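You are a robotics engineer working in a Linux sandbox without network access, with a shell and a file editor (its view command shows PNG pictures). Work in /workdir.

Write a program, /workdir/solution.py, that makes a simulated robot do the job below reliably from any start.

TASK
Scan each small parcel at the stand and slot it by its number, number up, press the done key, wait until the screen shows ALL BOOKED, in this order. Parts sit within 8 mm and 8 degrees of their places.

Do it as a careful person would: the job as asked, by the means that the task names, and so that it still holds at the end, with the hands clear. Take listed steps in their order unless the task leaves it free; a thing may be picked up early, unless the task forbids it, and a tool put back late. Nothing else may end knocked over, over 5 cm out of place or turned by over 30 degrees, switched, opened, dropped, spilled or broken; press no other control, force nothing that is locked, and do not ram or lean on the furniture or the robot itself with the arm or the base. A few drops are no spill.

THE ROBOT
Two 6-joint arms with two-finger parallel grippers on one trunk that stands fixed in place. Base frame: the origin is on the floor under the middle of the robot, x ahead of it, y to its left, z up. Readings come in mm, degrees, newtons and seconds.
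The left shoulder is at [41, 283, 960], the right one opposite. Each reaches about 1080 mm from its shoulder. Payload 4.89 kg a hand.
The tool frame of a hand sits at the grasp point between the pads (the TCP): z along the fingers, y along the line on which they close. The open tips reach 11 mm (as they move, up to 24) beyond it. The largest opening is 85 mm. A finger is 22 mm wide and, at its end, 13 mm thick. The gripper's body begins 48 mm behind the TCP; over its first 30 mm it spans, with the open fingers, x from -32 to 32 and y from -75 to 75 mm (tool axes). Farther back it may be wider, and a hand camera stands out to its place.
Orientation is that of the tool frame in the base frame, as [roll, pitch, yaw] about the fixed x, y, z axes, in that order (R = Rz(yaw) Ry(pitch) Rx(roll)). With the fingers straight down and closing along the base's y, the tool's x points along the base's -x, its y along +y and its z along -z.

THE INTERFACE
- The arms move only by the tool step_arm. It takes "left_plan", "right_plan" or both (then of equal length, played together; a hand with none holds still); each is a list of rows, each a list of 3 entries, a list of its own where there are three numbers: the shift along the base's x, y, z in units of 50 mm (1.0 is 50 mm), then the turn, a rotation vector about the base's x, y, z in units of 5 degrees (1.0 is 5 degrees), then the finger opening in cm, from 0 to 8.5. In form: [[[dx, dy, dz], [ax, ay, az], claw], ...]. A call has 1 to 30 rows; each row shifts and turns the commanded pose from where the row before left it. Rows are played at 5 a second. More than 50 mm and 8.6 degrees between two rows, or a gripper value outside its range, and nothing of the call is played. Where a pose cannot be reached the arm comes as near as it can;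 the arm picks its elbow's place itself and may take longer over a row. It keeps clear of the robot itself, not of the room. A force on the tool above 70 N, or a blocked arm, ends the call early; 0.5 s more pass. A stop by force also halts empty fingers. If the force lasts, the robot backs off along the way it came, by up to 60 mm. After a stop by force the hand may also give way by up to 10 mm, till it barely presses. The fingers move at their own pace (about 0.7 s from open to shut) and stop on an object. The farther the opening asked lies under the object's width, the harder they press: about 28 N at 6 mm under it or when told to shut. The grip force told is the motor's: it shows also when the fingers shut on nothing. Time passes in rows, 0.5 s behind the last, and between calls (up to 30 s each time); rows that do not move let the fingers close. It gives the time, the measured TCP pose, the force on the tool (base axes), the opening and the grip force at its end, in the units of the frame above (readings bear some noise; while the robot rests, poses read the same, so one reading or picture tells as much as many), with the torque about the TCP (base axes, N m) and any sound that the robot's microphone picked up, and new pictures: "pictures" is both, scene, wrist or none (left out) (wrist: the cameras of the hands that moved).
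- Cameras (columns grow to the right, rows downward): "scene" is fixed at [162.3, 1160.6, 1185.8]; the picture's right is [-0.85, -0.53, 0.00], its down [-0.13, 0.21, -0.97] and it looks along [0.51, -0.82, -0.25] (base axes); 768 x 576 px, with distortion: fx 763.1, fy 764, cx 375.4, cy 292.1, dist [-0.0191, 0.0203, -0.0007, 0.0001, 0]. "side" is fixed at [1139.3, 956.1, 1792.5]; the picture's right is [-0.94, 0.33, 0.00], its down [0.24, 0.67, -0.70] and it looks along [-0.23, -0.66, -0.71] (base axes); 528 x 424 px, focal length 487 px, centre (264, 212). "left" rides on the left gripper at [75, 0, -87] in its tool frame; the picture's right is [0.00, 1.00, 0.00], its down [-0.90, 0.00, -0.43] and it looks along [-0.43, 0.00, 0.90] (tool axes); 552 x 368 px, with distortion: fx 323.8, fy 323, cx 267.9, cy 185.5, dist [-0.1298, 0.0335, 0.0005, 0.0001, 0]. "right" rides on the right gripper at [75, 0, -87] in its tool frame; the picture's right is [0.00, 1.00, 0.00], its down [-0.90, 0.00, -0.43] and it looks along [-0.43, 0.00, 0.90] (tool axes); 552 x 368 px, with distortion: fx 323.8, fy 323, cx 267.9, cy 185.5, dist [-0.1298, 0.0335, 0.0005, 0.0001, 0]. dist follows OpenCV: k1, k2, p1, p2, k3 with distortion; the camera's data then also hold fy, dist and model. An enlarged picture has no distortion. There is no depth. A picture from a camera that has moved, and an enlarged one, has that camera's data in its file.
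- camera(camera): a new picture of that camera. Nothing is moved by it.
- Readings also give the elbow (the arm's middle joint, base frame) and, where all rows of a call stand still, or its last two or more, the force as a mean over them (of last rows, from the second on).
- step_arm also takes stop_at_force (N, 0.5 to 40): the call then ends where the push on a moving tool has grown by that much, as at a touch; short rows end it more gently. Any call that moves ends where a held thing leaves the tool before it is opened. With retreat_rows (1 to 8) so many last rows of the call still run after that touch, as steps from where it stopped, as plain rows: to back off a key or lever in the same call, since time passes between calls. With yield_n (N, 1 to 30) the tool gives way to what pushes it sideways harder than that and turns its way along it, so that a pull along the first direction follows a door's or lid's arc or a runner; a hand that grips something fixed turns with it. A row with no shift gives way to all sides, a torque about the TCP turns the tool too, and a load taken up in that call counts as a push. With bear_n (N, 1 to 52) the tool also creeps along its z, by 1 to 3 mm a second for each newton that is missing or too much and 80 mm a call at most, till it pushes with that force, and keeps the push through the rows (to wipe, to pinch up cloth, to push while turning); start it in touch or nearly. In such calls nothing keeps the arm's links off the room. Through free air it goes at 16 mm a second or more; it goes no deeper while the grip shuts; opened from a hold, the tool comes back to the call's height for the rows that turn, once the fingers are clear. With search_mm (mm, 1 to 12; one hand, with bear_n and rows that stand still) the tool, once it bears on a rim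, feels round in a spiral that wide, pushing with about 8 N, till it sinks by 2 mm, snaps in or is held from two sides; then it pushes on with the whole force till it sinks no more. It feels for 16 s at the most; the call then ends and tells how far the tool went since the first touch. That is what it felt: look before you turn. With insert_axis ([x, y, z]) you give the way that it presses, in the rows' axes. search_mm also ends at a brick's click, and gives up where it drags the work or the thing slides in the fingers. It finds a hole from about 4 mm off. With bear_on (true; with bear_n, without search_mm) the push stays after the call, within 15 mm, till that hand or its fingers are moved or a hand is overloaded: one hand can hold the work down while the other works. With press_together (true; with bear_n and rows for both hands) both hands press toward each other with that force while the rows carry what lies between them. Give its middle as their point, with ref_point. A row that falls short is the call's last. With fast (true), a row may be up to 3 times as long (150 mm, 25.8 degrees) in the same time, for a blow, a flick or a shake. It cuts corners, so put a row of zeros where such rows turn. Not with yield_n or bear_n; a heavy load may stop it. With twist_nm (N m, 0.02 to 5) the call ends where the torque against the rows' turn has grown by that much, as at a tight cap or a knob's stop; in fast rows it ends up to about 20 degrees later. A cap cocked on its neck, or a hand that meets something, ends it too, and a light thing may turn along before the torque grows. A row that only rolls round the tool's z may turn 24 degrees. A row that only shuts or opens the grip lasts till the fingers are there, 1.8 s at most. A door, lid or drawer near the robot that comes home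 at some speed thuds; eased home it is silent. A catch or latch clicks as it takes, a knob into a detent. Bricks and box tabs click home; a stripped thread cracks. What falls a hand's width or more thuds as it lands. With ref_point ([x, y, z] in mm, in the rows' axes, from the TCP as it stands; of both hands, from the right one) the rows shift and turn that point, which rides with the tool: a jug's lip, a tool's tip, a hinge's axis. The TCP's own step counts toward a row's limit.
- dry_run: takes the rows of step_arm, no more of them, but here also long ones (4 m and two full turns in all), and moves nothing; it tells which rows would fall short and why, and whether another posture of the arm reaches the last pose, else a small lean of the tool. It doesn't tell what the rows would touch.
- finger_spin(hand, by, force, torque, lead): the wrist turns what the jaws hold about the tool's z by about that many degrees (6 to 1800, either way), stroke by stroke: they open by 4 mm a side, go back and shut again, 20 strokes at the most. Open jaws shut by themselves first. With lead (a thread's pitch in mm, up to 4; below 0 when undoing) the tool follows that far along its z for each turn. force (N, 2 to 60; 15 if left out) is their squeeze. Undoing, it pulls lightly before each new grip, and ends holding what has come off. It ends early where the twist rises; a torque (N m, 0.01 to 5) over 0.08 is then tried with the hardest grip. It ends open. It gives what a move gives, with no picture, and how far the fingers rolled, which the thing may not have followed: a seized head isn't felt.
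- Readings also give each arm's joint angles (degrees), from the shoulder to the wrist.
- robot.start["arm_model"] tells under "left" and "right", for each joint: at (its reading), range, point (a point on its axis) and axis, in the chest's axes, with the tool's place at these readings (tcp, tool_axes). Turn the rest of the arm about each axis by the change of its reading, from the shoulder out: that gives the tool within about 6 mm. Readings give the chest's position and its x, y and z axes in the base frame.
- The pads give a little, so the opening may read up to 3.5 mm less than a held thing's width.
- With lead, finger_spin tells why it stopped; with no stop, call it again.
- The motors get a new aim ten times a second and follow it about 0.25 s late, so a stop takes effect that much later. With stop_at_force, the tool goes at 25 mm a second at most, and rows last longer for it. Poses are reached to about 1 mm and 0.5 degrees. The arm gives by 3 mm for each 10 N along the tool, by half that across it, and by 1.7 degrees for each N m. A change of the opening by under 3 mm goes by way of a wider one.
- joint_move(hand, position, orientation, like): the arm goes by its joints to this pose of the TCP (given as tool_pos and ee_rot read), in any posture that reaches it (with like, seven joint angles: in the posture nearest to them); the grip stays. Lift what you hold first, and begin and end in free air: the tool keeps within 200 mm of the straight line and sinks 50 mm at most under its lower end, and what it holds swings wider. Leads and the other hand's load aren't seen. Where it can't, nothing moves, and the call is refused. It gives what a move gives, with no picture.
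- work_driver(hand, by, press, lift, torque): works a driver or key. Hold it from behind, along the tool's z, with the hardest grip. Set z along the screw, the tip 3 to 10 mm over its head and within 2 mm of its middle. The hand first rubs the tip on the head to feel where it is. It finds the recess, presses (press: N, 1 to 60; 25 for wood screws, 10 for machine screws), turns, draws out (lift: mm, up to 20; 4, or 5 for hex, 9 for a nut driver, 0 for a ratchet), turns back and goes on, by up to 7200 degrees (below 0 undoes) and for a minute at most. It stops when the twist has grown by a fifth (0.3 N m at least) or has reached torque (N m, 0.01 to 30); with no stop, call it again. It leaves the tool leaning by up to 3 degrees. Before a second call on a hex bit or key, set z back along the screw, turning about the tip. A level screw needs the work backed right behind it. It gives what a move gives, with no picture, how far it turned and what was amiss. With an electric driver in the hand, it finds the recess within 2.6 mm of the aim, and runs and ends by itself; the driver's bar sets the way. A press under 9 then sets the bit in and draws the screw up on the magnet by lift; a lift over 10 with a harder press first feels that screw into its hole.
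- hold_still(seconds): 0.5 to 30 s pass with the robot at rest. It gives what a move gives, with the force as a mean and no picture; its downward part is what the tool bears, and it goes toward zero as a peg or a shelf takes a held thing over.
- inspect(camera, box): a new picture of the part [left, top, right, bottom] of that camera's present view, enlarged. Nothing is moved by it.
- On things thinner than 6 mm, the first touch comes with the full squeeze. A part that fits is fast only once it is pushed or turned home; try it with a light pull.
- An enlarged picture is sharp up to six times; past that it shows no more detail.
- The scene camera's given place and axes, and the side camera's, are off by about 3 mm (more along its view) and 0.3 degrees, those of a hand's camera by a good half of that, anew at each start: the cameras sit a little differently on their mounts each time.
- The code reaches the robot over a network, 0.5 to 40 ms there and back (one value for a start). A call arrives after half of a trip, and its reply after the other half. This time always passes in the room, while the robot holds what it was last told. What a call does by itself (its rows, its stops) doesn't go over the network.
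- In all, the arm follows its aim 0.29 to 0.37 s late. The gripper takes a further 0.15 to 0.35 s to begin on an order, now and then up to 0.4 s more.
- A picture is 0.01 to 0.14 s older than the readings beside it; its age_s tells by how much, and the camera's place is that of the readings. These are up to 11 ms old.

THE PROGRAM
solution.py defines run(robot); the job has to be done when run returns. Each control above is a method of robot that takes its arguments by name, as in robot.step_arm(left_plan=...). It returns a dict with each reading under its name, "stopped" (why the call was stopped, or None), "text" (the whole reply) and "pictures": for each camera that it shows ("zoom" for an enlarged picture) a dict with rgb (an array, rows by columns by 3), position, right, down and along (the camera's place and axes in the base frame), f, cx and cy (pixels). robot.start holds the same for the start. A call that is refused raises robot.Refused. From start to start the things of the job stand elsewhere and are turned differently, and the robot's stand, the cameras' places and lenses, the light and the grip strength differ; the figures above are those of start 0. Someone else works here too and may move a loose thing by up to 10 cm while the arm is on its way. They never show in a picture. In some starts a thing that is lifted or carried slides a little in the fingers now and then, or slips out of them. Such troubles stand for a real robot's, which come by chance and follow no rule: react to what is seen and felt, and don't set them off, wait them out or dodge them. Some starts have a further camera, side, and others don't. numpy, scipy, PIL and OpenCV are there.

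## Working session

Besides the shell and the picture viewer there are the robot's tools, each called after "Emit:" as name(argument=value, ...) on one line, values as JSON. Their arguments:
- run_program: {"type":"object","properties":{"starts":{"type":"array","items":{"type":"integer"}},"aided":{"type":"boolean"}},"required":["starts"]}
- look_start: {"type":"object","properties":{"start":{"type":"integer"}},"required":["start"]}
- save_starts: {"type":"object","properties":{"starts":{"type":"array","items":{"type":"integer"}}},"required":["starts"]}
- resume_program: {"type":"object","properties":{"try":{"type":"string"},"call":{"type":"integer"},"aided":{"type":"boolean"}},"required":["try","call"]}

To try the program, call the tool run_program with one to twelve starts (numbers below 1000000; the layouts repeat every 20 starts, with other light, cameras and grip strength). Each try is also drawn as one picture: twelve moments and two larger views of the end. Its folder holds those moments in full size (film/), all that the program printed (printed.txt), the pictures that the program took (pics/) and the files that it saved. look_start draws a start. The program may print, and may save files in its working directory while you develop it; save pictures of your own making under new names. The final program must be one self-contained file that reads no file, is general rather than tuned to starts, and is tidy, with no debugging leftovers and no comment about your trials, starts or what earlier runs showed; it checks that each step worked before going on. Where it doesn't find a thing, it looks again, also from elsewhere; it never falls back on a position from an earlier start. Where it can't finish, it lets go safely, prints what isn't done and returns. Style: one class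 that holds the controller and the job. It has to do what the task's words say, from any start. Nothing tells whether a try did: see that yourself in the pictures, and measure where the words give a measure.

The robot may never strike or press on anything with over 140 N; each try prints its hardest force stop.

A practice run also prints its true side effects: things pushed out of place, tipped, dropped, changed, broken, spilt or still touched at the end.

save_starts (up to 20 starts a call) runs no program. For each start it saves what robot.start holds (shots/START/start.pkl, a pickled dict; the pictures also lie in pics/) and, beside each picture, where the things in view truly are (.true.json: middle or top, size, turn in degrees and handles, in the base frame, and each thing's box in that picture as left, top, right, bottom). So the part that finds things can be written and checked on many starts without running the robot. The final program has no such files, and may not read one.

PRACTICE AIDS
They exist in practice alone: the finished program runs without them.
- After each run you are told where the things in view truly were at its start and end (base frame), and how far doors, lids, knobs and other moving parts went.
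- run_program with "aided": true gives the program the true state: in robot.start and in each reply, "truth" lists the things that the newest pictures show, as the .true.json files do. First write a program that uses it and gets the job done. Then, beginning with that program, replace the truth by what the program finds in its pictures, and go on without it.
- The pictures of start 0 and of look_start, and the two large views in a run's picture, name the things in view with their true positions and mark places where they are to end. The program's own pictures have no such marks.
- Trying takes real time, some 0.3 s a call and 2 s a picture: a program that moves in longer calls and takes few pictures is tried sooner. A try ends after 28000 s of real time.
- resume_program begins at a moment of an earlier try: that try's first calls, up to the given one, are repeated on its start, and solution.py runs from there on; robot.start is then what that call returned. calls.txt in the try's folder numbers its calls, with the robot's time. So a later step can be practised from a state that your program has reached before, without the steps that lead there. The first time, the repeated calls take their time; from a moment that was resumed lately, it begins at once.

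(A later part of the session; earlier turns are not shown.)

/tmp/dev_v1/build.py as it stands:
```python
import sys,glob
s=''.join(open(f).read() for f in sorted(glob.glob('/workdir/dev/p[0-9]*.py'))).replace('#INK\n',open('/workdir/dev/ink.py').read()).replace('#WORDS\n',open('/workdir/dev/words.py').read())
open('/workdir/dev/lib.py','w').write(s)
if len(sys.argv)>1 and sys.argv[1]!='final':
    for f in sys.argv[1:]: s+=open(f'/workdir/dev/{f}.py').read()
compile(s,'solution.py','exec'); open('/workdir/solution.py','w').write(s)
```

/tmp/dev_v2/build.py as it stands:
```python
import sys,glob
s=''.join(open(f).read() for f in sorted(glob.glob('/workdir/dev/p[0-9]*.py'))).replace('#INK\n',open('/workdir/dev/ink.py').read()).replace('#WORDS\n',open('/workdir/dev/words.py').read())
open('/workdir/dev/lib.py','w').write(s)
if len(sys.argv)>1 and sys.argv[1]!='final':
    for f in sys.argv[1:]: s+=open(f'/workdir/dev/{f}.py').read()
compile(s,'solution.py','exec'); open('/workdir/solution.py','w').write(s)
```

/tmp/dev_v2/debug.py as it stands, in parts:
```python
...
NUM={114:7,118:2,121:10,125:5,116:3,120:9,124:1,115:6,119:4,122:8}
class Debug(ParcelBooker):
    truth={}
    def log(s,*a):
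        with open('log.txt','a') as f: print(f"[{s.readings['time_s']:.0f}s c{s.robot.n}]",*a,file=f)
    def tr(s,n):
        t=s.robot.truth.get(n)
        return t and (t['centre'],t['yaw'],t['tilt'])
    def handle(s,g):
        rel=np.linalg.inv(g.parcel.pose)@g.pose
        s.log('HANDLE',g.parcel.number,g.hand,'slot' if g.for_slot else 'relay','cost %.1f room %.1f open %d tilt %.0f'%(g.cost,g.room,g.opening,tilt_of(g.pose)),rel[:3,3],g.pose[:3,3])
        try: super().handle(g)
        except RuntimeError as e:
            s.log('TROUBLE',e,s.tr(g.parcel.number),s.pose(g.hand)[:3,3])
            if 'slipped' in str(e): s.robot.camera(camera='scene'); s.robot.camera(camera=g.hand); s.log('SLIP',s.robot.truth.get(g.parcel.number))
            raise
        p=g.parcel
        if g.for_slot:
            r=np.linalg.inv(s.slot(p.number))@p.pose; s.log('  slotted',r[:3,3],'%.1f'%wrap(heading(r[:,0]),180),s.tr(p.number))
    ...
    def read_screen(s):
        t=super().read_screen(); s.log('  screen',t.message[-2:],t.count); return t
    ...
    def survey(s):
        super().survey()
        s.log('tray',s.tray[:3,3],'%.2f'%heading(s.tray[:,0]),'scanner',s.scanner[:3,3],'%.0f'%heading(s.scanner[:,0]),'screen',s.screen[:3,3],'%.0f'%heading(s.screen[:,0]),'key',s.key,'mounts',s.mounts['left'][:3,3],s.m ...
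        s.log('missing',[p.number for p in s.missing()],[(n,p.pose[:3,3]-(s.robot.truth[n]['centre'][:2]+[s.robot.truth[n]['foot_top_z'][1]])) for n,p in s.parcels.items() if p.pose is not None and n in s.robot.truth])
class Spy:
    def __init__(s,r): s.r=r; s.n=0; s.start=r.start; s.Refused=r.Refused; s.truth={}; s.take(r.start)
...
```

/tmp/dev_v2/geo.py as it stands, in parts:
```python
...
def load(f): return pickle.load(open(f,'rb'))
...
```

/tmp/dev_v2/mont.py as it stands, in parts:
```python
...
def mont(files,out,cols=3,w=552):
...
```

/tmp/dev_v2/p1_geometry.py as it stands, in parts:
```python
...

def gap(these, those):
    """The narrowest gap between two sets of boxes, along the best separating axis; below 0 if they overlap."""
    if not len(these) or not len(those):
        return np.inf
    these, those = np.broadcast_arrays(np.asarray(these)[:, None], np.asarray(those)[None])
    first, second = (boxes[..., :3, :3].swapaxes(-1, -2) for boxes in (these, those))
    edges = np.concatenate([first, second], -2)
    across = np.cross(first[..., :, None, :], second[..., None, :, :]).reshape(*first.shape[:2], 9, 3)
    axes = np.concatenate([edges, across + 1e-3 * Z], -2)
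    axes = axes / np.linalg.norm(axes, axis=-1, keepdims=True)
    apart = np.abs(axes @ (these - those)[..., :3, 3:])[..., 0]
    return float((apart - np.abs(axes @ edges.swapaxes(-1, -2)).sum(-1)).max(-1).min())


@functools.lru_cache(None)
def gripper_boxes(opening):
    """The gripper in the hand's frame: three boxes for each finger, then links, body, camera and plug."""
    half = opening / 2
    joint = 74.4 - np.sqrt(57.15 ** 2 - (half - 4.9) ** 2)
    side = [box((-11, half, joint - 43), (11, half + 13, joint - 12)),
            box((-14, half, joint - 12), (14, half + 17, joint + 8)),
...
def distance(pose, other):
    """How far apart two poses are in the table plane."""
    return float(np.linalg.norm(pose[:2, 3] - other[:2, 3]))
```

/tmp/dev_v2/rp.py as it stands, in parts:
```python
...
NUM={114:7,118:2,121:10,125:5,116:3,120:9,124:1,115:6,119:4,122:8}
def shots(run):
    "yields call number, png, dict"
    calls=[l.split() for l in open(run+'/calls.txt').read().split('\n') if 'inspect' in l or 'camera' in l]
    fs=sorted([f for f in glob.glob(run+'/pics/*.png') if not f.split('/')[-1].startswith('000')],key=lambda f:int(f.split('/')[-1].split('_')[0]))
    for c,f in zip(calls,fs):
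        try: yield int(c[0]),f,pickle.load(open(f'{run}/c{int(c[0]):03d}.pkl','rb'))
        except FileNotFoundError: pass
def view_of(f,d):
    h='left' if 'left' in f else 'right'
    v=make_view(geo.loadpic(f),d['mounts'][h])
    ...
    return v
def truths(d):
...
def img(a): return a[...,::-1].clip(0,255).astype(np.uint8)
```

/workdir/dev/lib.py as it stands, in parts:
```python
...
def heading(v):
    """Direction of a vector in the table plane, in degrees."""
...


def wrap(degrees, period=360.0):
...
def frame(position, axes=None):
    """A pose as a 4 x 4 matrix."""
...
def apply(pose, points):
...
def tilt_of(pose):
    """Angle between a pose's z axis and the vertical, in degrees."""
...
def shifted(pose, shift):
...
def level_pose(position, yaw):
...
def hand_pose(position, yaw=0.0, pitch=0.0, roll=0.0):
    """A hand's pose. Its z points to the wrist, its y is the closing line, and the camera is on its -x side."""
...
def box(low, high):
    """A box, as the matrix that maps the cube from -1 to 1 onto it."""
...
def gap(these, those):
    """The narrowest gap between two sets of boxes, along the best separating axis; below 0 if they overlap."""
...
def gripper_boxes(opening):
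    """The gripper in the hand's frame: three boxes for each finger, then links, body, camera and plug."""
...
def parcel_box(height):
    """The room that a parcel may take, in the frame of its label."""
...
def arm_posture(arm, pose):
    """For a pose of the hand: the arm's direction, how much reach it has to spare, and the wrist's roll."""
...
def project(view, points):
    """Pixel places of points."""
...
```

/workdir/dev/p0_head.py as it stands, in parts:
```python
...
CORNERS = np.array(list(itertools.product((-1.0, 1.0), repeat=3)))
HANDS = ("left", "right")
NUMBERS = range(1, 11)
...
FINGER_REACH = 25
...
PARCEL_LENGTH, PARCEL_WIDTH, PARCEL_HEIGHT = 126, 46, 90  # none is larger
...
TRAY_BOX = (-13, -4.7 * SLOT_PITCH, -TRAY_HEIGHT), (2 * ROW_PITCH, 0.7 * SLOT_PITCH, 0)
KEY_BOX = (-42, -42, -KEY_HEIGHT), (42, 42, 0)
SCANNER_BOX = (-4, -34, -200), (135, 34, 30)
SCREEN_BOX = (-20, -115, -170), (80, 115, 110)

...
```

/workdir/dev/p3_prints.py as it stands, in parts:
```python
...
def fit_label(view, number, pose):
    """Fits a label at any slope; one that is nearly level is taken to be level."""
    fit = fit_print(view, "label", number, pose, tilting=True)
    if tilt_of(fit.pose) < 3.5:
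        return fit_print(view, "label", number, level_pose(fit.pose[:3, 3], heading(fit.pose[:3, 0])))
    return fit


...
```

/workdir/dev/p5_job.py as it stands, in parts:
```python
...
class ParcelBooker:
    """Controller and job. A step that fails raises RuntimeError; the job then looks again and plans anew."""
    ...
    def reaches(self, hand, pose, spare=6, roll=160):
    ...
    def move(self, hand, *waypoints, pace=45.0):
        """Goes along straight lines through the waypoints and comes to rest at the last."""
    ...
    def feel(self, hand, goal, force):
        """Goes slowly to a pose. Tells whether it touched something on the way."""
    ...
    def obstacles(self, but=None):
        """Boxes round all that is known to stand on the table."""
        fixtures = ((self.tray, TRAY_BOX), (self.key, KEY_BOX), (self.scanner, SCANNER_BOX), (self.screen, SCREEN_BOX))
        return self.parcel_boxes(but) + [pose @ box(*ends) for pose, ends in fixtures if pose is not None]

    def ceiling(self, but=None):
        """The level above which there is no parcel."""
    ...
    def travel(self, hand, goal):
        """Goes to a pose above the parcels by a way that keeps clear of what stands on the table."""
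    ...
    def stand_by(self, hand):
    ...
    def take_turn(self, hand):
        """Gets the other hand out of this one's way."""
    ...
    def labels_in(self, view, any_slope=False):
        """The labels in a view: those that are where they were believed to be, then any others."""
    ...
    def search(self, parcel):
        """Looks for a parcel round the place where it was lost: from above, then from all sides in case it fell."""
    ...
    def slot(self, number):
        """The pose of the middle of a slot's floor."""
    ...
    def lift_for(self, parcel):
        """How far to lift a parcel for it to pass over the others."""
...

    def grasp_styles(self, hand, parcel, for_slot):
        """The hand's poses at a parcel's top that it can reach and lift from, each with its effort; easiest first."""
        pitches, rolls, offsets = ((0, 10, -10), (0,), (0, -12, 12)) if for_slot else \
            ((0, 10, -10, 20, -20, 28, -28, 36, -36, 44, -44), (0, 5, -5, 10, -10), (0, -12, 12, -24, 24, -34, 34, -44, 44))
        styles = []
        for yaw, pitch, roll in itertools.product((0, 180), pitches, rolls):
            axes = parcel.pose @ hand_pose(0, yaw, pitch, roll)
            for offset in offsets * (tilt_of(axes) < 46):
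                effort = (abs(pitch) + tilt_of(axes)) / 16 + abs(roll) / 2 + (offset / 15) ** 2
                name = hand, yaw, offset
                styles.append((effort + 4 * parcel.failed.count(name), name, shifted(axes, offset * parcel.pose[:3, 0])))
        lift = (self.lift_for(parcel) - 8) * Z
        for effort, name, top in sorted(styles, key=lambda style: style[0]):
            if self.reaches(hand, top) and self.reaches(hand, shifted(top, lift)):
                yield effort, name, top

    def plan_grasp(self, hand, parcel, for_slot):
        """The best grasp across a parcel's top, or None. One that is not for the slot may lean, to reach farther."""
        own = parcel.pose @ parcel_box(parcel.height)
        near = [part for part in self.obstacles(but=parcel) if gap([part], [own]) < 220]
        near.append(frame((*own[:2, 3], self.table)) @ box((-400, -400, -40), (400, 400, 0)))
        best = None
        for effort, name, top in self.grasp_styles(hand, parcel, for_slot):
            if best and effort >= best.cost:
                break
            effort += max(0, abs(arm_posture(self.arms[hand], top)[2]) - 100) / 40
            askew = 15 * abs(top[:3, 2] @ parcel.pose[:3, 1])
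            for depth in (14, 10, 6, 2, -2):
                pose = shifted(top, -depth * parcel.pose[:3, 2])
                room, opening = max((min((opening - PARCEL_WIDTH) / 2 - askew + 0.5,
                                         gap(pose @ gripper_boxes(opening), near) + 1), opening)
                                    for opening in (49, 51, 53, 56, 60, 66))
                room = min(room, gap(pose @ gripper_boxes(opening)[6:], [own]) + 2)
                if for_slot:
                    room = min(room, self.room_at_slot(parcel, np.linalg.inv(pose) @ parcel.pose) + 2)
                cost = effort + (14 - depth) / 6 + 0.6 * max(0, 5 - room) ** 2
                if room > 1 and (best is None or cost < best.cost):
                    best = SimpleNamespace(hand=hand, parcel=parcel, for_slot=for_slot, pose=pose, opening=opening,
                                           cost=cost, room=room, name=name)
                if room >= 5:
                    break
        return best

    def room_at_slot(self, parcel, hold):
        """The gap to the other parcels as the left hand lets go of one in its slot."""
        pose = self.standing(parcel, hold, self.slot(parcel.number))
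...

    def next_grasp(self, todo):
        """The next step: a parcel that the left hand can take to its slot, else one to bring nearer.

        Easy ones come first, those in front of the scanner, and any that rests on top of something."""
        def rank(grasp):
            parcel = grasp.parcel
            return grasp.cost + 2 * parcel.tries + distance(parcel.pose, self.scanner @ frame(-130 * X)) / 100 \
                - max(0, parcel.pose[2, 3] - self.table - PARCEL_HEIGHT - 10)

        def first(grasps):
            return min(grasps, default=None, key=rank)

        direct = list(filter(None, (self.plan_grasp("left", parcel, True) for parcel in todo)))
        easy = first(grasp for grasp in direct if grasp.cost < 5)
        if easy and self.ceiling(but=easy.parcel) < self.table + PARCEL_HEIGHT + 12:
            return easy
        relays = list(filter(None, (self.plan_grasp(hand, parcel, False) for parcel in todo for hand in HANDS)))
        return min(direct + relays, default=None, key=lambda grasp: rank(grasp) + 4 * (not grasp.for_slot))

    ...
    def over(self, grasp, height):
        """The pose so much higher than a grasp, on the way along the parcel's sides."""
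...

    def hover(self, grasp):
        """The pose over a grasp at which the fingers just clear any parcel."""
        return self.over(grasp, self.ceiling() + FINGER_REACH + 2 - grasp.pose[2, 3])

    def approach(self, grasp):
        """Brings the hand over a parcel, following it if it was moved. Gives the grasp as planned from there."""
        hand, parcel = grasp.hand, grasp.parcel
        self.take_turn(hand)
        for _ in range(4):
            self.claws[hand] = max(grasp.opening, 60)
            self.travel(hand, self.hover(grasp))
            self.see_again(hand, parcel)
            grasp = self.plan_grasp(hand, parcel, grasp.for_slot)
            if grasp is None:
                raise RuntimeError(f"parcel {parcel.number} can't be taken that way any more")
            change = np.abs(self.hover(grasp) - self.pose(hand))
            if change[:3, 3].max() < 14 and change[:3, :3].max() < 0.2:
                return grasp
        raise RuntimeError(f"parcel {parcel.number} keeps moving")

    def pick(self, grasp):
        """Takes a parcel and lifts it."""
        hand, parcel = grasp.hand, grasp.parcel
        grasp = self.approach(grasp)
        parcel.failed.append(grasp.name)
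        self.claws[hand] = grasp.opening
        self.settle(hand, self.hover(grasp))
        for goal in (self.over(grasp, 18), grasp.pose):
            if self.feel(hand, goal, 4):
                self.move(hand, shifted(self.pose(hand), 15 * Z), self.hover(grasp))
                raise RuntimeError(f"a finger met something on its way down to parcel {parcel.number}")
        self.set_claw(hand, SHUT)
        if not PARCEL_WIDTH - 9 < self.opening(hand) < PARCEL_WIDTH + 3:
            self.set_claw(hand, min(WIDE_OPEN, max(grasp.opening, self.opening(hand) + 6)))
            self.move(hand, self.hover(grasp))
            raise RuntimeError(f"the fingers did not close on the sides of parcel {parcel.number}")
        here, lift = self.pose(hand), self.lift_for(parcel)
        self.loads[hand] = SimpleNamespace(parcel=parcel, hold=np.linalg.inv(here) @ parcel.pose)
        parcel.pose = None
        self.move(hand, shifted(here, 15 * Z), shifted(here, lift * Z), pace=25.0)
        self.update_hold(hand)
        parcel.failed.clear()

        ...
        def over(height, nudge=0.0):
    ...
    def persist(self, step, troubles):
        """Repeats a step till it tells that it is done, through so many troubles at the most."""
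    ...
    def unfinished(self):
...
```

```bash
cd /workdir; cat > dev/plansim.py <<'EOF'
import sys,glob,json,time; sys.path.insert(0,'/workdir/dev')
from rp import *
def layout(s):
    T={}; off=None
    for f in glob.glob(f'/workdir/shots/{s}/pics/*.true.json'):
        for t in json.load(open(f))['things']:
            if t['name']=='small parcel': T[NUM[max(t['size'])]]=t
            if t['name']=='done key': off=np.r_[(t.get('centre') or t.get('top'))[:2],0]-(723,60,0)
            if t['name']=='arrivals screen' and off is None: off=np.r_[(t.get('centre') or t.get('top'))[:2],0]-(1125,-170,0)
    return T,off
class R:
    class Refused(Exception): pass
class Sim(ParcelBooker):
    def __init__(s,start,rng=None):
        r=R(); r.start=pickle.load(open(f'/workdir/shots/{start}/start.pkl','rb')); super().__init__(r)
        T,off=layout(start); s.table=740; s.out=[]
        s.tray=frame(off+(638,468,774)); s.scanner=frame(off+(927,60,929)); s.screen=frame(off+(1094,-171,900)); s.key=frame(off+(722,60,767))
        s.P={h:super(Sim,s).pose(h) for h in HANDS}
        for n,t in T.items():
            p=s.parcels[n]; p.height=t['size'][2]; p.pose=level_pose(t['centre'][:2]+[740+p.height],t['yaw']); s.footprints.append(p.pose[:2,3])
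        for n in set(NUMBERS)-set(T):
            p=s.parcels[n]; p.height=80; p.pose=s.slot(n)@frame(80*Z); p.scanned=True
        if rng:
            for n in rng.choice(list(T),2,replace=False):
                p=s.parcels[n]
                for _ in range(60):
                    d=rng.uniform(-100,100,2)
                    q=shifted(p.pose,np.r_[d,0])@level_pose(0,rng.uniform(-20,20))
                    if np.hypot(*d)<100 and q[0,3]>630+off[0] and gap([q@parcel_box(p.height)],s.obstacles(but=p))>1: p.pose=q; break
    def pose(s,h): return s.P[h]
    def opening(s,h): return 44 if s.claws[h]==0 else s.claws[h]
    def play(s,h,poses,**k):
        for p in poses:
            if not s.reaches(h,p,-3,178): s.out.append(f'unreach {h} {p[:3,3]} {arm_posture(s.arms[h],p)[1]:.0f}'); break
        s.P[h]=poses[-1]
        if s.loads[h]: s.last=poses[-1]@s.loads[h].hold
        return False
    def see_again(s,h,p):
        if p.pose is None: p.pose=shifted(s.last,5*Z)
    def update_hold(s,h): return True
    def screen_comes_to(s,*a): return True
    def check_tray(s): pass
    def handle(s,g):
        s.out.append('%d%s%s(%.0f,t%.0f)'%(g.parcel.number,g.hand[0],'S' if g.for_slot else '-',g.cost,tilt_of(g.pose))); super().handle(g)
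if __name__=='__main__':
    cv2.setNumThreads(1)
    a,b,seed=map(int,sys.argv[1:4])
    for st in range(a,b):
        j=Sim(st,np.random.default_rng(seed*100+st) if seed else None); t=time.process_time()
        j.stand_by('right')
        try: j.persist(j.slot_next,4)
        except RuntimeError as e: print(e)
        print(st,'%.0fs'%(time.process_time()-t),' '.join(j.out),'LEFT',[(p.number,p.pose is not None and p.pose[:2,3],p.pose is not None and round(heading(p.pose[:,0]))) for p in j.unfinished()],flush=True)
EOF
(python3 dev/plansim.py 0 10 0 > /tmp/a.txt 2>&1 &  python3 dev/plansim.py 10 20 0 > /tmp/b.txt 2>&1; wait); cat /tmp/a.txt /tmp/b.txt
```

```text
0 24s 2lS(0,t0) 7lS(1,t0) 10lS(1,t10) 6r-(0,t0) 6lS(0,t0) 1r-(1,t0) 1lS(2,t0) 5r-(0,t0) 5lS(0,t0) 4r-(0,t0) 4lS(0,t0) 3r-(0,t0) 3lS(0,t0) 8r-(0,t0) 8lS(0,t0) 9r-(3,t20) 9lS(0,t0) LEFT []
1 38s 7lS(1,t0) 2lS(0,t0) 10lS(0,t0) 9r-(2,t10) 9lS(0,t0) 4r-(0,t0) 4lS(0,t0) 3r-(0,t0) 3lS(0,t0) 5r-(0,t0) 5lS(2,t0) 1r-(3,t0) 1lS(2,t0) 6r-(1,t10) 6lS(0,t0) 8r-(1,t0) 8lS(1,t0) LEFT []
2 70s 7lS(0,t0) 2lS(0,t0) 9lS(2,t10) 6r-(0,t0) 6lS(0,t0) 3r-(0,t0) 3lS(0,t0) 10lS(6,t10) 5r-(0,t0) 5lS(0,t0) 1r-(5,t21) 1lS(2,t0) 8r-(6,t0) 8lS(1,t0) 4r-(0,t0) 4lS(1,t0) LEFT []
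3 25s 7lS(0,t0) 2lS(0,t0) 9lS(1,t10) 10r-(0,t0) 10lS(1,t0) 6r-(0,t0) 6lS(0,t0) 4r-(0,t0) 4lS(0,t0) 3r-(0,t0) 3lS(0,t0) 5r-(0,t0) 5lS(2,t0) 8r-(1,t10) 8lS(1,t0) 1r-(8,t22) 1lS(2,t0) LEFT []
4 20s 9lS(0,t0) 7lS(0,t0) 2lS(1,t10) 1r-(0,t0) 1lS(2,t0) 6r-(0,t0) 6lS(0,t0) 10r-(1,t0) 10lS(1,t0) 5r-(0,t0) 5lS(0,t0) 4r-(1,t0) 4lS(0,t0) 8r-(0,t0) 8lS(1,t0) 3r-(0,t0) 3lS(0,t0) LEFT []
5 19s 9lS(0,t0) 7lS(0,t0) 2lS(1,t0) 10lS(1,t0) 5lS(3,t10) 6r-(0,t0) 6lS(0,t0) 1l-(3,t20) 1lS(2,t0) 8r-(0,t0) 8lS(1,t0) 3r-(0,t0) 3lS(0,t0) 4r-(1,t10) 4lS(1,t0) LEFT []
6 32s 7lS(1,t0) 2lS(1,t0) 1r-(0,t0) 1lS(2,t0) 9r-(2,t10) 9lS(0,t0) 10r-(1,t0) 10lS(1,t0) 4r-(0,t0) 4lS(0,t0) 5r-(0,t0) 5lS(2,t0) 6r-(1,t10) 6lS(0,t0) 3r-(0,t0) 3lS(0,t0) 8r-(1,t10) 8lS(1,t0) LEFT []
7 22s 2lS(0,t0) 7lS(0,t0) 9lS(1,t10) 10lS(2,t10) 1r-(1,t0) 1lS(2,t0) 5r-(0,t0) 5lS(0,t0) 6r-(1,t10) 6lS(0,t0) 4r-(1,t0) 4lS(0,t0) 8r-(0,t0) 8lS(1,t0) 3r-(0,t0) 3lS(0,t0) LEFT []
8 90s 9lS(0,t0) 7lS(0,t0) 2lS(0,t0) 6r-(0,t0) 6lS(0,t0) 10r-(0,t0) 10lS(1,t0) 4r-(0,t0) 4lS(0,t0) 8r-(0,t0) 8lS(1,t0) 3r-(3,t0) 3lS(0,t0) 5r-(0,t0) 5lS(2,t0) LEFT [(1, array([978., -81.]), 155)]
9 60s 7lS(0,t0) 2lS(0,t0) 10lS(0,t0) 6r-(0,t0) 6lS(0,t0) 1lS(3,t10) 8r-(0,t0) 8lS(0,t0) 3r-(1,t0) 3lS(0,t0) 5lS(1,t10) 4r-(7,t28) 4lS(1,t0) 9l-(17,t30) 9lS(0,t0) LEFT []
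10 19s 2lS(0,t0) 7lS(0,t0) 10lS(0,t0) 9lS(3,t10) 5lS(1,t0) 4r-(0,t0) 4lS(0,t0) 3r-(0,t0) 3lS(0,t0) 8r-(0,t0) 8lS(1,t0) 6r-(2,t10) 6lS(0,t0) 1r-(2,t20) 1lS(2,t0) LEFT []
11 34s 2lS(0,t0) 7lS(0,t0) 9r-(0,t0) 9lS(0,t0) 1r-(0,t0) 1lS(2,t0) 10r-(0,t0) 10lS(1,t0) 6r-(0,t0) 6lS(0,t0) 4r-(0,t0) 4lS(0,t0) 5r-(1,t0) 5lS(2,t0) 8r-(0,t0) 8lS(1,t0) 3r-(0,t0) 3lS(0,t0) LEFT []
12 36s 7lS(1,t0) 2lS(1,t0) 9r-(2,t10) 9lS(0,t0) 6r-(0,t0) 6lS(0,t0) 1r-(1,t0) 1lS(2,t0) 10r-(1,t0) 10lS(1,t0) 4r-(0,t0) 4lS(0,t0) 3r-(0,t0) 3lS(0,t0) 5r-(0,t0) 5lS(2,t0) 8r-(1,t0) 8lS(1,t0) LEFT []
13 25s 9lS(0,t0) 7lS(0,t0) 2lS(0,t0) 10lS(2,t10) 6r-(0,t0) 6lS(0,t0) 1r-(1,t10) 1lS(2,t0) 4r-(0,t0) 4lS(0,t0) 8r-(0,t0) 8lS(1,t0) 3r-(0,t0) 3lS(0,t0) 5r-(0,t0) 5lS(2,t0) LEFT []
14 35s 7lS(1,t0) 2lS(0,t0) 10lS(3,t10) 9r-(1,t0) 9lS(0,t0) 6r-(0,t0) 6lS(0,t0) 1r-(0,t0) 1lS(2,t0) 4r-(0,t0) 4lS(0,t0) 5r-(1,t0) 5lS(2,t0) 3r-(0,t0) 3lS(0,t0) 8r-(2,t20) 8lS(1,t0) LEFT []
15 20s 9lS(1,t0) 7lS(1,t0) 2lS(0,t0) 10lS(2,t10) 6r-(0,t0) 6lS(0,t0) 1r-(0,t0) 1lS(2,t0) 4r-(1,t0) 4lS(0,t0) 8r-(0,t0) 8lS(1,t0) 3r-(0,t0) 3lS(0,t0) 5r-(0,t0) 5lS(2,t0) LEFT []
16 23s 2lS(1,t10) 7lS(1,t10) 10r-(0,t0) 10lS(1,t0) 6r-(1,t0) 6lS(0,t0) 1r-(0,t0) 1lS(2,t0) 5r-(0,t0) 5lS(0,t0) 8r-(0,t0) 8lS(0,t0) 3r-(0,t0) 3lS(0,t0) 4r-(1,t10) 4lS(1,t0) 9r-(4,t28) 9lS(0,t0) LEFT []
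17 13s 7lS(0,t0) 2lS(0,t0) 9lS(1,t10) 10lS(1,t0) 1lS(3,t10) 5lS(4,t10) 6r-(0,t0) 6lS(0,t0) 4r-(0,t0) 4lS(0,t0) 8r-(0,t0) 8lS(1,t0) 3r-(0,t0) 3lS(0,t0) LEFT []
18 42s 7lS(0,t0) 9lS(2,t10) 2r-(0,t0) 2lS(0,t0) 6r-(0,t0) 6lS(0,t0) 4r-(0,t0) 4lS(0,t0) 10r-(1,t0) 10lS(1,t0) 8r-(0,t0) 8lS(1,t0) 1r-(3,t20) 1lS(2,t0) 3r-(0,t0) 3lS(0,t0) 5r-(0,t0) 5lS(2,t0) LEFT []
19 29s 7lS(0,t0) 2lS(1,t10) 10lS(1,t0) 6r-(1,t0) 6lS(0,t0) 9r-(2,t10) 9lS(0,t0) 4r-(0,t0) 4lS(0,t0) 1r-(2,t10) 1lS(2,t0) 3r-(0,t0) 3lS(0,t0) 5r-(0,t0) 5lS(2,t0) 8r-(7,t14) 8lS(1,t0) LEFT []
```

```bash
cd /workdir; cat > /tmp/t.py <<'EOF'
import sys; sys.path.insert(0,'/workdir/dev')
from plansim import *
j=Sim(8)
for n,p in j.parcels.items():
    if n!=1: p.pose=None
p=j.parcels[1]; print(p.pose, j.arms, j.scanner[:3,3])
for h in HANDS:
    for yaw in (0,180):
      for pitch in (20,28,36,44,-20,-28,-36,-44):
        for off in (-44,44):
            top=p.pose@hand_pose((off,0,0),yaw,pitch,0)
            a=arm_posture(j.arms[h],top); b=arm_posture(j.arms[h],shifted(top,(j.lift_for(p)-8)*Z))
            if a[1]>-10: print(h,yaw,pitch,off,'%.0f %.0f roll %.0f'%(a[1],b[1],a[2]),'gap',[round(gap(top@gripper_boxes(56),[o])) for o in j.obstacles(but=p)],round(gap(top@gripper_boxes(56)[6:],[p.pose@parcel_box(76)])))
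    print(len(list(j.grasp_styles(h,p,False))))
EOF
python3 /tmp/t.py
```

```text
[[ -0.9  -0.4   0.  978. ]
 [  0.4  -0.9   0.  -81. ]
 [  0.    0.    1.  816. ]
 [  0.    0.    0.    1. ]] {'left': namespace(base=array([ 59.9, 420. , 960.1]), links=np.float64(816.9912196504024), to_wrist=np.float64(242.12844999999996), offset=np.float64(-133.9991592756605), across_wrist=np.float64(100.06523000000001)), 'right': namespace(base=array([  59.9, -420. ,  960.1]), links=np.float64(817.0089143347834), to_wrist=np.float64(242.08), offset=np.float64(133.9315606032), across_wrist=np.float64(99.96169000000002))} [927.  10. 929.]
left 0 -20 44 0 -13 roll 176 gap [78, 124, -49, 75] 35
left 0 -28 44 27 17 roll 176 gap [80, 122, -49, 91] 35
left 0 -36 44 48 42 roll 176 gap [80, 116, -46, 108] 35
left 0 -44 44 65 63 roll 177 gap [81, 106, -42, 119] 33
left 180 20 44 0 -13 roll -4 gap [78, 90, -49, 117] 35
left 180 28 44 27 17 roll -4 gap [80, 80, -49, 122] 35
left 180 36 44 48 42 roll -4 gap [80, 74, -46, 120] 35
left 180 44 44 65 63 roll -3 gap [81, 64, -42, 119] 33
55
right 0 -20 44 28 13 roll 139 gap [78, 124, -49, 75] 35
right 0 -28 44 45 34 roll 140 gap [80, 122, -49, 91] 35
right 0 -36 -44 2 -5 roll 145 gap [119, 183, -25, 20] 18
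right 0 -36 44 59 51 roll 141 gap [80, 116, -46, 108] 35
right 0 -44 -44 12 9 roll 147 gap [115, 166, -28, 31] 11
right 0 -44 44 68 64 roll 143 gap [81, 106, -42, 119] 33
right 180 20 44 28 13 roll -41 gap [78, 90, -49, 117] 35
right 180 28 44 45 34 roll -40 gap [80, 80, -49, 122] 35
right 180 36 -44 2 -5 roll -35 gap [119, 140, -25, 32] 17
right 180 36 44 59 51 roll -39 gap [80, 74, -46, 120] 35
right 180 44 -44 12 9 roll -33 gap [115, 124, -28, 31] 6
right 180 44 44 68 64 roll -37 gap [81, 64, -42, 119] 33
212
```

```bash
cd /workdir; cat > /tmp/t.py <<'EOF'
import sys; sys.path.insert(0,'/workdir/dev')
from rp import *
run='/workdir/runs/010_start13'
ims=[]
S=list(shots(run))
sc=frame((927,60,929))
def draw(im,v,B,col):
    P=project(v,apply(B,CORNERS))
    for i in range(8):
        for k in (1,2,4):
            if not i&k: cv2.line(im,tuple(np.int32(P[i]*2)),tuple(np.int32(P[i|k]*2)),col,1)
cands=[]
for c,f,d in S:
    if 'zoom' in f or 'scene' in f: continue
    v=view_of(f,d)
    px=project(v,[(980,60,929),(980,60,760),(1050,60,850)])
    if (px>30).all() and (px[:,0]<600).all() and (px[:,1]<390).all(): cands.append((c,f,v))
print([(c,v.pose[:3,3].round()) for c,f,v in cands])
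for c,f,v in cands[::max(1,len(cands)//4)][:4]:
    im=cv2.resize(img(v.rgb*1.6),None,fx=2,fy=2)
    draw(im,v,sc@box((-4,-34,-25),(135,34,30)),(0,255,0)); draw(im,v,sc@box((70,-45,-189),(160,45,0)),(255,255,0))
    p=np.int32(project(v,(990,60,850))*2); im=np.pad(im,((300,300),(300,300),(0,0)))[p[1]+50:p[1]+550,p[0]+50:p[0]+550]
    ims.append(im)
mont(ims,'/workdir/pics/scanner.png',4,400)
EOF
python3 /tmp/t.py; grep "tray \[" runs/010_start13/log.txt
```

```text
[(17, array([ 501.,  232., 1061.])), (19, array([ 501.,   29., 1062.])), (38, array([ 499., -232., 1061.])), (40, array([ 501.,  -30., 1060.]))]
[79s c44] tray [639.2 468.9 773.8] -0.11 scanner [927.4  60.3 929.2] 1 screen [1091.7 -172.   900.7] -0 key [722.9  60.9 766.8] mounts [1.2 1.6 0.9] [ 1.   0.9 -0.1]
```

View /workdir/pics/scanner.png

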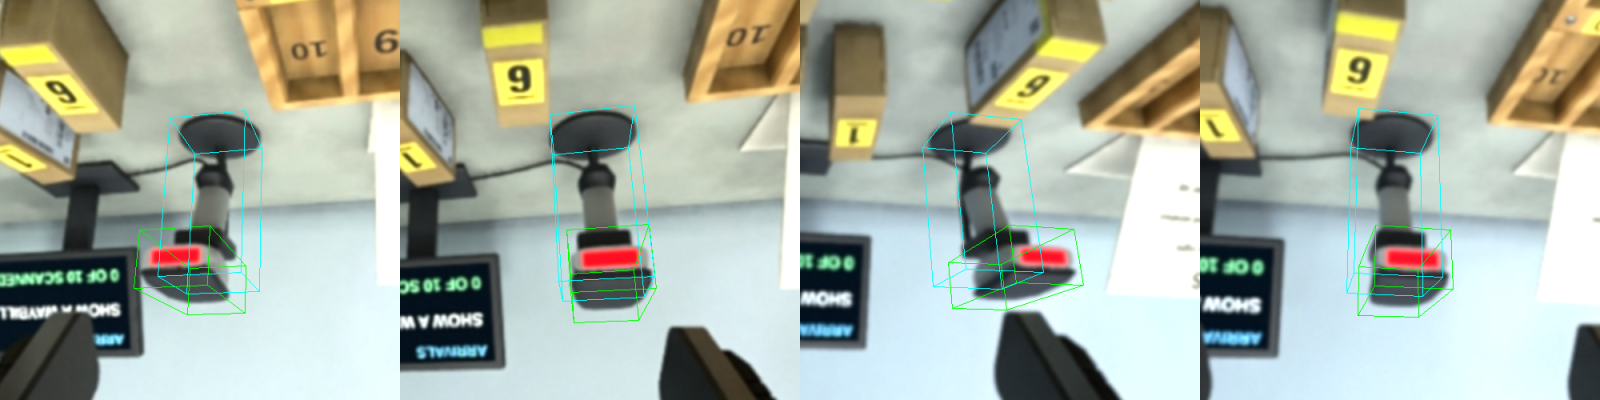

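```bash
cd /workdir; cat > dev/ed.py <<'EOF'
import re
class F:
    def __init__(s,name): s.p='/workdir/dev/'+name; s.s=open(s.p).read()
    def __enter__(s): return s
    def __exit__(s,t,*a):
        if t is None: open(s.p,'w').write(s.s)
    def sub(s,old,new):
        assert s.s.count(old)==1,(s.s.count(old),old)
        s.s=s.s.replace(old,new)
    def method(s,name,new):
        m=re.search(r'    def %s\(self.*?(?=\n\n    def |\n\n    # ---|\n\n\ndef )'%name,s.s,re.S); assert m,name
        if new.strip(): s.s=s.s[:m.start()]+new.strip('\n')+s.s[m.end():]
        else: s.s=s.s[:m.start()]+s.s[m.end()+2:]
    def func(s,name,new):
        m=re.search(r'^def %s\(.*?(?=\n\n\n|\Z)'%name,s.s,re.S|re.M); assert m,name
        if new.strip(): s.s=s.s[:m.start()]+new.strip('\n')+s.s[m.end():]
        else: s.s=s.s[:m.start()]+s.s[m.end()+3:]
EOF
cat > /tmp/e.py <<'EOF'
import sys; sys.path.insert(0,'/workdir/dev')
from ed import F
with F('p0_head.py') as f:
    f.sub('SCANNER_BOX = (-4, -34, -200), (135, 34, 30)\n','SCANNER_BOX = (-4, -35, -26), (135, 35, 30)\nSTAND_BOX = (35, -35, -190), (160, 35, 0)\n')
with F('p1_geometry.py') as f:
    f.sub('''@functools.lru_cache(None)
def gripper_boxes''','''def swept(boxes, way, heights=(0, 20, 45, 75, 110)):
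    """Boxes at several heights as they rise along a way."""
    return np.concatenate([frame(height * way) @ np.array(boxes) for height in heights])


@functools.lru_cache(None)
def gripper_boxes''')
with F('p5_job.py') as f:
    f.sub('''        fixtures = ((self.tray, TRAY_BOX), (self.key, KEY_BOX), (self.scanner, SCANNER_BOX), (self.screen, SCREEN_BOX))
''','''        fixtures = ((self.tray, TRAY_BOX), (self.key, KEY_BOX), (self.scanner, SCANNER_BOX), (self.scanner, STAND_BOX),
                    (self.screen, SCREEN_BOX))
''')
    f.method('grasp_styles','''
    def grasp_styles(self, hand, parcel, for_slot):
        """Ways to set the hand on a parcel's top that are in reach, easiest first.

        Each has its effort, a name, the hand's pose, and the way along the parcel's sides by which it comes and goes."""
        pitches, rolls, offsets = ((0, 10), (0,), (0, 12)) if for_slot else \\
            ((0, 10, 20, 28, 36, 44), (0, 5, 10), (0, 12, 24, 34, 44))
        pitches, rolls, offsets = (sorted({*sizes, *(-size for size in sizes)}) for sizes in (pitches, rolls, offsets))
        along, across = parcel.pose[:3, :2].T
        styles = []
        for yaw, pitch, roll in itertools.product((0, 180), pitches, rolls):
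            top = parcel.pose @ hand_pose(0, yaw, pitch, roll)
            lean = tilt_of(top)
            for offset, way in itertools.product(offsets * (lean < 46), [Z] + [top[:3, 2]] * (abs(pitch) > 10)):
                name = hand, yaw, offset
                effort = (abs(pitch) + lean) / 16 + abs(roll) / 2 + (offset / 15) ** 2 + (way is not Z) \\
                    + 4 * parcel.failed.count(name)
                way = way - (way @ across) * across
                styles.append((effort, name, shifted(top, offset * along), way / way[2]))
        lift = self.lift_for(parcel) - 8
        for effort, name, top, way in sorted(styles, key=lambda style: style[0]):
            if self.reaches(hand, top) and self.reaches(hand, shifted(top, lift * way)):
                yield effort + max(0, abs(arm_posture(self.arms[hand], top)[2]) - 100) / 40, name, top, way
''')
    f.method('plan_grasp','''
    def plan_grasp(self, hand, parcel, for_slot):
        """The best grasp across a parcel's top, or None. One that is not for the slot may lean, to reach farther."""
        own = parcel.pose @ parcel_box(parcel.height)
        near = [part for part in self.obstacles(but=parcel) if gap([part], [own]) < 220]
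        near.append(frame((*own[:2, 3], self.table)) @ box((-400, -400, -40), (400, 400, 0)))
        best, snug = None, min(0, gap([own], near))
        for effort, name, top, way in self.grasp_styles(hand, parcel, for_slot):
            if best and effort >= best.cost + 2:
                break
            if gap(swept([own], way), near) < snug - 2 or gap(swept(top @ gripper_boxes(49), way), near) < -4:
                continue
            askew = 15 * abs(top[:3, 2] @ parcel.pose[:3, 1])
            for depth in (14, 10, 6, 2, -2):
                pose = shifted(top, -depth * parcel.pose[:3, 2])
                room, opening = max((min((opening - PARCEL_WIDTH) / 2 - askew + 0.5,
                                         gap(swept(pose @ gripper_boxes(opening), way), near) + 1), opening)
                                    for opening in (49, 51, 53, 56, 60, 66))
                room = min(room, gap(pose @ gripper_boxes(opening)[6:], [own]) + 2)
                if for_slot:
                    room = min(room, self.room_at_slot(parcel, np.linalg.inv(pose) @ parcel.pose) + 2)
                cost = effort + (14 - depth) / 6 + 0.6 * max(0, 5 - room) ** 2
                if room > 1 and (best is None or cost < best.cost):
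                    best = SimpleNamespace(hand=hand, parcel=parcel, for_slot=for_slot, pose=pose, way=way,
                                           opening=opening, cost=cost, room=room, name=name)
                if room >= 5:
                    break
        return best
''')
    f.method('over','')
    f.method('hover','''
    def hover(self, grasp):
        """The pose on the way to a grasp at which the fingers just clear any parcel."""
        return shifted(grasp.pose, (self.ceiling() + FINGER_REACH + 2 - grasp.pose[2, 3]) * grasp.way)
''')
    f.method('approach','''
    def approach(self, grasp):
        """Brings the hand over a parcel, following it if it was moved. Gives the grasp as planned from there."""
        hand, parcel = grasp.hand, grasp.parcel
        self.take_turn(hand)
        for _ in range(5):
            self.claws[hand] = max(grasp.opening, 60)
            hover = self.hover(grasp)
            self.travel(hand, hover)
            self.see_again(hand, parcel)
            grasp = self.plan_grasp(hand, parcel, grasp.for_slot)
            if grasp is None:
                raise RuntimeError(f"parcel {parcel.number} can't be taken that way any more")
            change = np.abs(self.hover(grasp) - hover)
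            if change[:3, 3].max() < 14 and change[:3, :3].max() < 0.2:
                return grasp
        raise RuntimeError(f"parcel {parcel.number} keeps moving")
''')
    f.sub('''        for goal in (self.over(grasp, 18), grasp.pose):
            if self.feel(hand, goal, 4):
                self.move(hand, shifted(self.pose(hand), 15 * Z), self.hover(grasp))''','''        for goal in (shifted(grasp.pose, 18 * grasp.way), grasp.pose):
            if self.feel(hand, goal, 4):
                self.move(hand, shifted(self.pose(hand), 15 * grasp.way), self.hover(grasp))''')
    f.sub('shifted(here, 15 * Z), shifted(here, lift * Z)','shifted(here, 15 * grasp.way), shifted(here, lift * grasp.way)')
EOF
python3 /tmp/e.py; python3 dev/build.py debug; (python3 dev/plansim.py 0 10 0 > /tmp/a.txt 2>&1 &  python3 dev/plansim.py 10 20 0 > /tmp/b.txt 2>&1; wait); cat /tmp/a.txt /tmp/b.txt | sed -E 's/ [0-9]+[lr][S-]\([0-2],t[01]+\)//g'
```

```text
Still running in the background as job /tmp/bash_jobs.1000/9ab92525f572 (pid 3159).
```

```bash
cat /tmp/a.txt /tmp/b.txt | sed -E 's/ [0-9]+[lr][S-]\([0-2],t[01]+\)//g'
```

```text
0 51s 9r-(3,t20) LEFT []
1 91s 1r-(3,t0) LEFT []
2 233s 10lS(6,t10) 1l-(5,t28) 8r-(6,t0) LEFT []
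3 61s 1r-(8,t22) LEFT []
4 54s LEFT []
5 50s 5lS(3,t10) 1l-(4,t20) LEFT []
10 49s 9lS(4,t10) 1r-(2,t20) LEFT []
11 59s LEFT []
12 59s LEFT []
13 61s LEFT []
14 68s 10lS(3,t10) 9l-(3,t20) 8r-(2,t20) LEFT []
15 60s LEFT []
16 56s 9r-(4,t20) LEFT []
17 30s 1lS(3,t10) 5lS(4,t10) 9l-(3,t20) LEFT []
```

```bash
cd /workdir; kill -- -$(cat /tmp/bash_jobs.1000/9ab92525f572/pid); cat > /tmp/e.py <<'EOF'
import sys; sys.path.insert(0,'/workdir/dev')
from ed import F
with F('p1_geometry.py') as f:
    f.func('gap','''
def gap(these, those):
    """The narrowest gap between two sets of boxes, along the best separating axis; below 0 if they overlap."""
    if not len(these) or not len(those):
        return np.inf
    these, those = np.repeat(these, len(those), 0), np.tile(those, (len(these), 1, 1))
    offsets = (these - those)[:, :3, 3:]
    edges = np.concatenate([these[:, :3, :3], those[:, :3, :3]], 2)

    def apart(axes, pairs):
        axes = axes / np.linalg.norm(axes, axis=2, keepdims=True)
        return (np.abs(axes @ offsets[pairs])[..., 0] - np.abs(axes @ edges[pairs]).sum(2)).max(1)

    faces = edges.swapaxes(1, 2)
    gaps = apart(faces, slice(None))
    close = gaps < gaps.min() + 15
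    across = np.cross(faces[close, :3, None], faces[close, None, 3:]).reshape(-1, 9, 3) + 1e-3 * Z
    gaps[close] = np.maximum(gaps[close], apart(across, close))
    return float(gaps.min())
''')
with F('p5_job.py') as f:
    f.sub('''    def plan_grasp(self, hand, parcel, for_slot):
        """The best grasp across a parcel's top, or None. One that is not for the slot may lean, to reach farther."""''','''    def plan_grasp(self, hand, parcel, for_slot, limit=np.inf):
        """The best grasp across a parcel's top, or None. One that is not for the slot may lean, to reach farther."""''')
    f.sub('''        for effort, name, top, way in self.grasp_styles(hand, parcel, for_slot):
            if best and effort >= best.cost + 2:
                break
''','''        for effort, name, top, way in self.grasp_styles(hand, parcel, for_slot):
            if effort >= limit:
                break
            if not (self.reaches(hand, top) and self.reaches(hand, shifted(top, lift * way))):
                continue
''')
    f.sub('best, snug = None, min(0, gap([own], near))','best, snug, lift = None, min(0, gap([own], near)), self.lift_for(parcel) - 8')
    f.sub('''            askew = 15''','''            effort += max(0, abs(arm_posture(self.arms[hand], top)[2]) - 100) / 40
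            askew = 15''')
    f.sub('''                if room > 1 and (best is None or cost < best.cost):
''','''                if room > 1 and cost < limit:
                    limit = cost
''')
    f.sub('''        lift = self.lift_for(parcel) - 8
        for effort, name, top, way in sorted(styles, key=lambda style: style[0]):
            if self.reaches(hand, top) and self.reaches(hand, shifted(top, lift * way)):
                yield effort + max(0, abs(arm_posture(self.arms[hand], top)[2]) - 100) / 40, name, top, way
''','''        return sorted(styles, key=lambda style: style[0])
''')
    f.sub("Ways to set the hand on a parcel's top that are in reach, easiest first.","Ways to set the hand on a parcel's top, easiest first.")
    f.method('next_grasp','''
    def next_grasp(self, todo):
        """The next step: a parcel that the left hand can take to its slot, else one to bring nearer; or None.

        One that rests on top of something comes first, then the easy ones, beginning in front of the scanner."""
        def rank(grasp):
            return grasp.cost + 2 * grasp.parcel.tries + distance(grasp.pose, self.scanner @ frame(-130 * X)) / 100

        direct, relay = [("left", True)], [(hand, False) for hand in HANDS]
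        raised = [parcel for parcel in todo if parcel.pose[2, 3] > self.table + PARCEL_HEIGHT + 12]
        stages = ((direct, 4), (relay, 4), (direct, 9), (relay, 9), (direct + relay, np.inf))
        for parcels, (uses, limit) in itertools.product((raised, todo), stages):
            grasps = [self.plan_grasp(hand, parcel, for_slot, limit) for parcel in parcels for hand, for_slot in uses]
            if any(grasps):
                return min(filter(None, grasps), key=rank)
        return None
''')
EOF
python3 /tmp/e.py; python3 dev/build.py debug; (timeout 550 python3 dev/plansim.py 0 10 0 > /tmp/a.txt 2>&1 &  timeout 550 python3 dev/plansim.py 10 20 0 > /tmp/b.txt 2>&1; wait); cat /tmp/a.txt /tmp/b.txt | sed -E 's/ [0-9]+[lr][S-]\([0-2],t[01]+\)//g'
```

```text
0 23s 9r-(3,t20) LEFT []
1 22s 1r-(3,t0) LEFT []
2 45s 10lS(6,t10) 1l-(5,t28) 8r-(6,t0) LEFT []
3 22s 1r-(8,t22) LEFT []
4 19s LEFT []
5 15s 5lS(3,t10) 1l-(4,t20) LEFT []
6 20s 9r-(3,t20) LEFT []
7 19s 9l-(3,t20) LEFT []
8 24s 3r-(3,t0) 1l-(21,t44) LEFT []
9 27s 1lS(3,t10) 4r-(6,t36) 9l-(17,t30) LEFT []
10 22s 9l-(3,t0) 1r-(2,t20) LEFT []
11 22s LEFT []
12 19s LEFT []
13 20s LEFT []
14 21s 10lS(3,t10) 9l-(3,t20) 8r-(2,t20) LEFT []
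15 19s LEFT []
16 23s 9r-(4,t20) LEFT []
17 14s 1lS(3,t10) 5lS(4,t10) 9l-(3,t20) LEFT []
18 27s 1r-(3,t20) LEFT []
19 16s 8r-(7,t14) LEFT []
```

```bash
cd /workdir; cat > dev/evlab.py <<'EOF'
import sys,time; sys.path.insert(0,'/workdir/dev')
from rp import *
cv2.setNumThreads(1)
def job(d):
    j=ParcelBooker.__new__(ParcelBooker); j.table=d['table']; j.tray=d['tray']; j.parcels={}; return j
def ev(run,step=2):
    n=0;t0=time.process_time(); good=0; tl=[]
    for c,f,d in list(shots(run))[::step]:
        if 'zoom' in f or 'scene' in f or d['table'] is None or c<34: continue
        v=view_of(f,d); T=truths(d); n+=1
        for fit in job(d).labels_in(v,True):
            t=T.get(fit.number)
            if t and t['tilt']>3:
                e=apply(fit.pose,(0,0,-t['size'][2]/2))-t['centre']; tl.append((c,fit.number,t['tilt'],round(tilt_of(fit.pose)),round(np.linalg.norm(e)))); continue
            e=t and fit.pose[:3,3]-(t['centre'][:2]+[t['foot_top_z'][1]])
            if t is None or np.abs(e).max()>12 or abs(wrap(heading(fit.pose[:3,0])-t['yaw']))>5 or tilt_of(fit.pose)>1: print(run[-11:],c,f[-13:],fit.number,'%.2f %.2f'%(fit.score,fit.share),e,'tilt %.0f'%tilt_of(fit.pose),'far %.0f'%np.linalg.norm(fit.pose[:3,3]-v.pose[:3,3]))
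            else: good+=1
    print(run,n,'pics',good,'good','%.2f s each'%((time.process_time()-t0)/n),tl)
if __name__=='__main__':
    for r in sys.argv[1:]: ev(r)
EOF
(timeout 560 python3 dev/evlab.py runs/010_start19 runs/010_start4 > /tmp/a.txt 2>&1 & timeout 560 python3 dev/evlab.py runs/010_start16 runs/009_start1 > /tmp/b.txt 2>&1; wait); cat /tmp/a.txt /tmp/b.txt | cut -c1-700
```

```text
runs/010_start19 79 pics 130 good 2.52 s each [(129, 10, 71, 69, 2), (151, 10, 71, 70, 2), (175, 10, 71, 70, 2), (210, 10, 71, 70, 2), (219, 10, 71, 70, 2), (245, 10, 71, 70, 2), (267, 10, 71, 70, 2), (292, 10, 71, 69, 1), (314, 10, 71, 70, 2), (323, 10, 71, 70, 2), (410, 10, 71, 70, 2), (432, 10, 71, 70, 2), (526, 10, 71, 70, 2), (533, 10, 71, 70, 2), (543, 10, 71, 70, 1), (584, 10, 71, 70, 3), (589, 10, 71, 70, 1), (602, 10, 71, 69, 3)]
runs/010_start4 46 pics 62 good 1.74 s each []
010_start16 319 /361_left.png 7 0.96 1.00 [ 2.9  2.6 -4.2] tilt 4 far 193
runs/010_start16 57 pics 82 good 2.42 s each [(302, 8, 11, 10, 2)]
runs/009_start1 44 pics 50 good 2.24 s each []
```

```bash
cd /workdir; cat > /tmp/e.py <<'EOF'
import sys; sys.path.insert(0,'/workdir/dev')
from ed import F
with F('p3_prints.py') as f:
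    f.sub('tilt_of(fit.pose) < 3.5','tilt_of(fit.pose) < 5')
with F('debug.py') as f:
    f.sub("'key',s.key,","'key',s.key[:3,3],")
    f.sub("""if p.pose is not None and n in s.robot.truth])
""","""if p.pose is not None and n in s.robot.truth and np.abs(p.pose[:3,3]-(s.robot.truth[n]['centre'][:2]+[s.robot.truth[n]['foot_top_z'][1]])).max()>4]); return True
    def scan(s):
        super().scan()
        if RESCAN and sum(p.scanned for p in s.parcels.values())==2:
            s.travel('left',shifted(s.pose('left'),(-100,-150,0))); s.readings.update(s.robot.hold_still(seconds=8)); s.log('RESCAN'); s.read_screen(); super().scan(); s.log('RESCAN done')
    def search(s,p):
        super().search(p); s.log('  search',p.number,p.pose is not None and (p.pose[:3,3],round(tilt_of(p.pose))),s.tr(p.number))
""")
    f.sub("class Debug(","RESCAN=True\nclass Debug(")
    f.sub("'cost %.1f room %.1f open %d tilt %.0f'%(g.cost,g.room,g.opening,tilt_of(g.pose))","'cost %.1f room %.1f open %d tilt %.0f way %.1f'%(g.cost,g.room,g.opening,tilt_of(g.pose),np.hypot(*g.way[:2]))")
EOF
python3 /tmp/e.py; python3 dev/build.py debug
(timeout 2000 python3 dev/plansim.py 0 20 1 > /tmp/a.txt 2>&1 &)
```

```text
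(no output)
```

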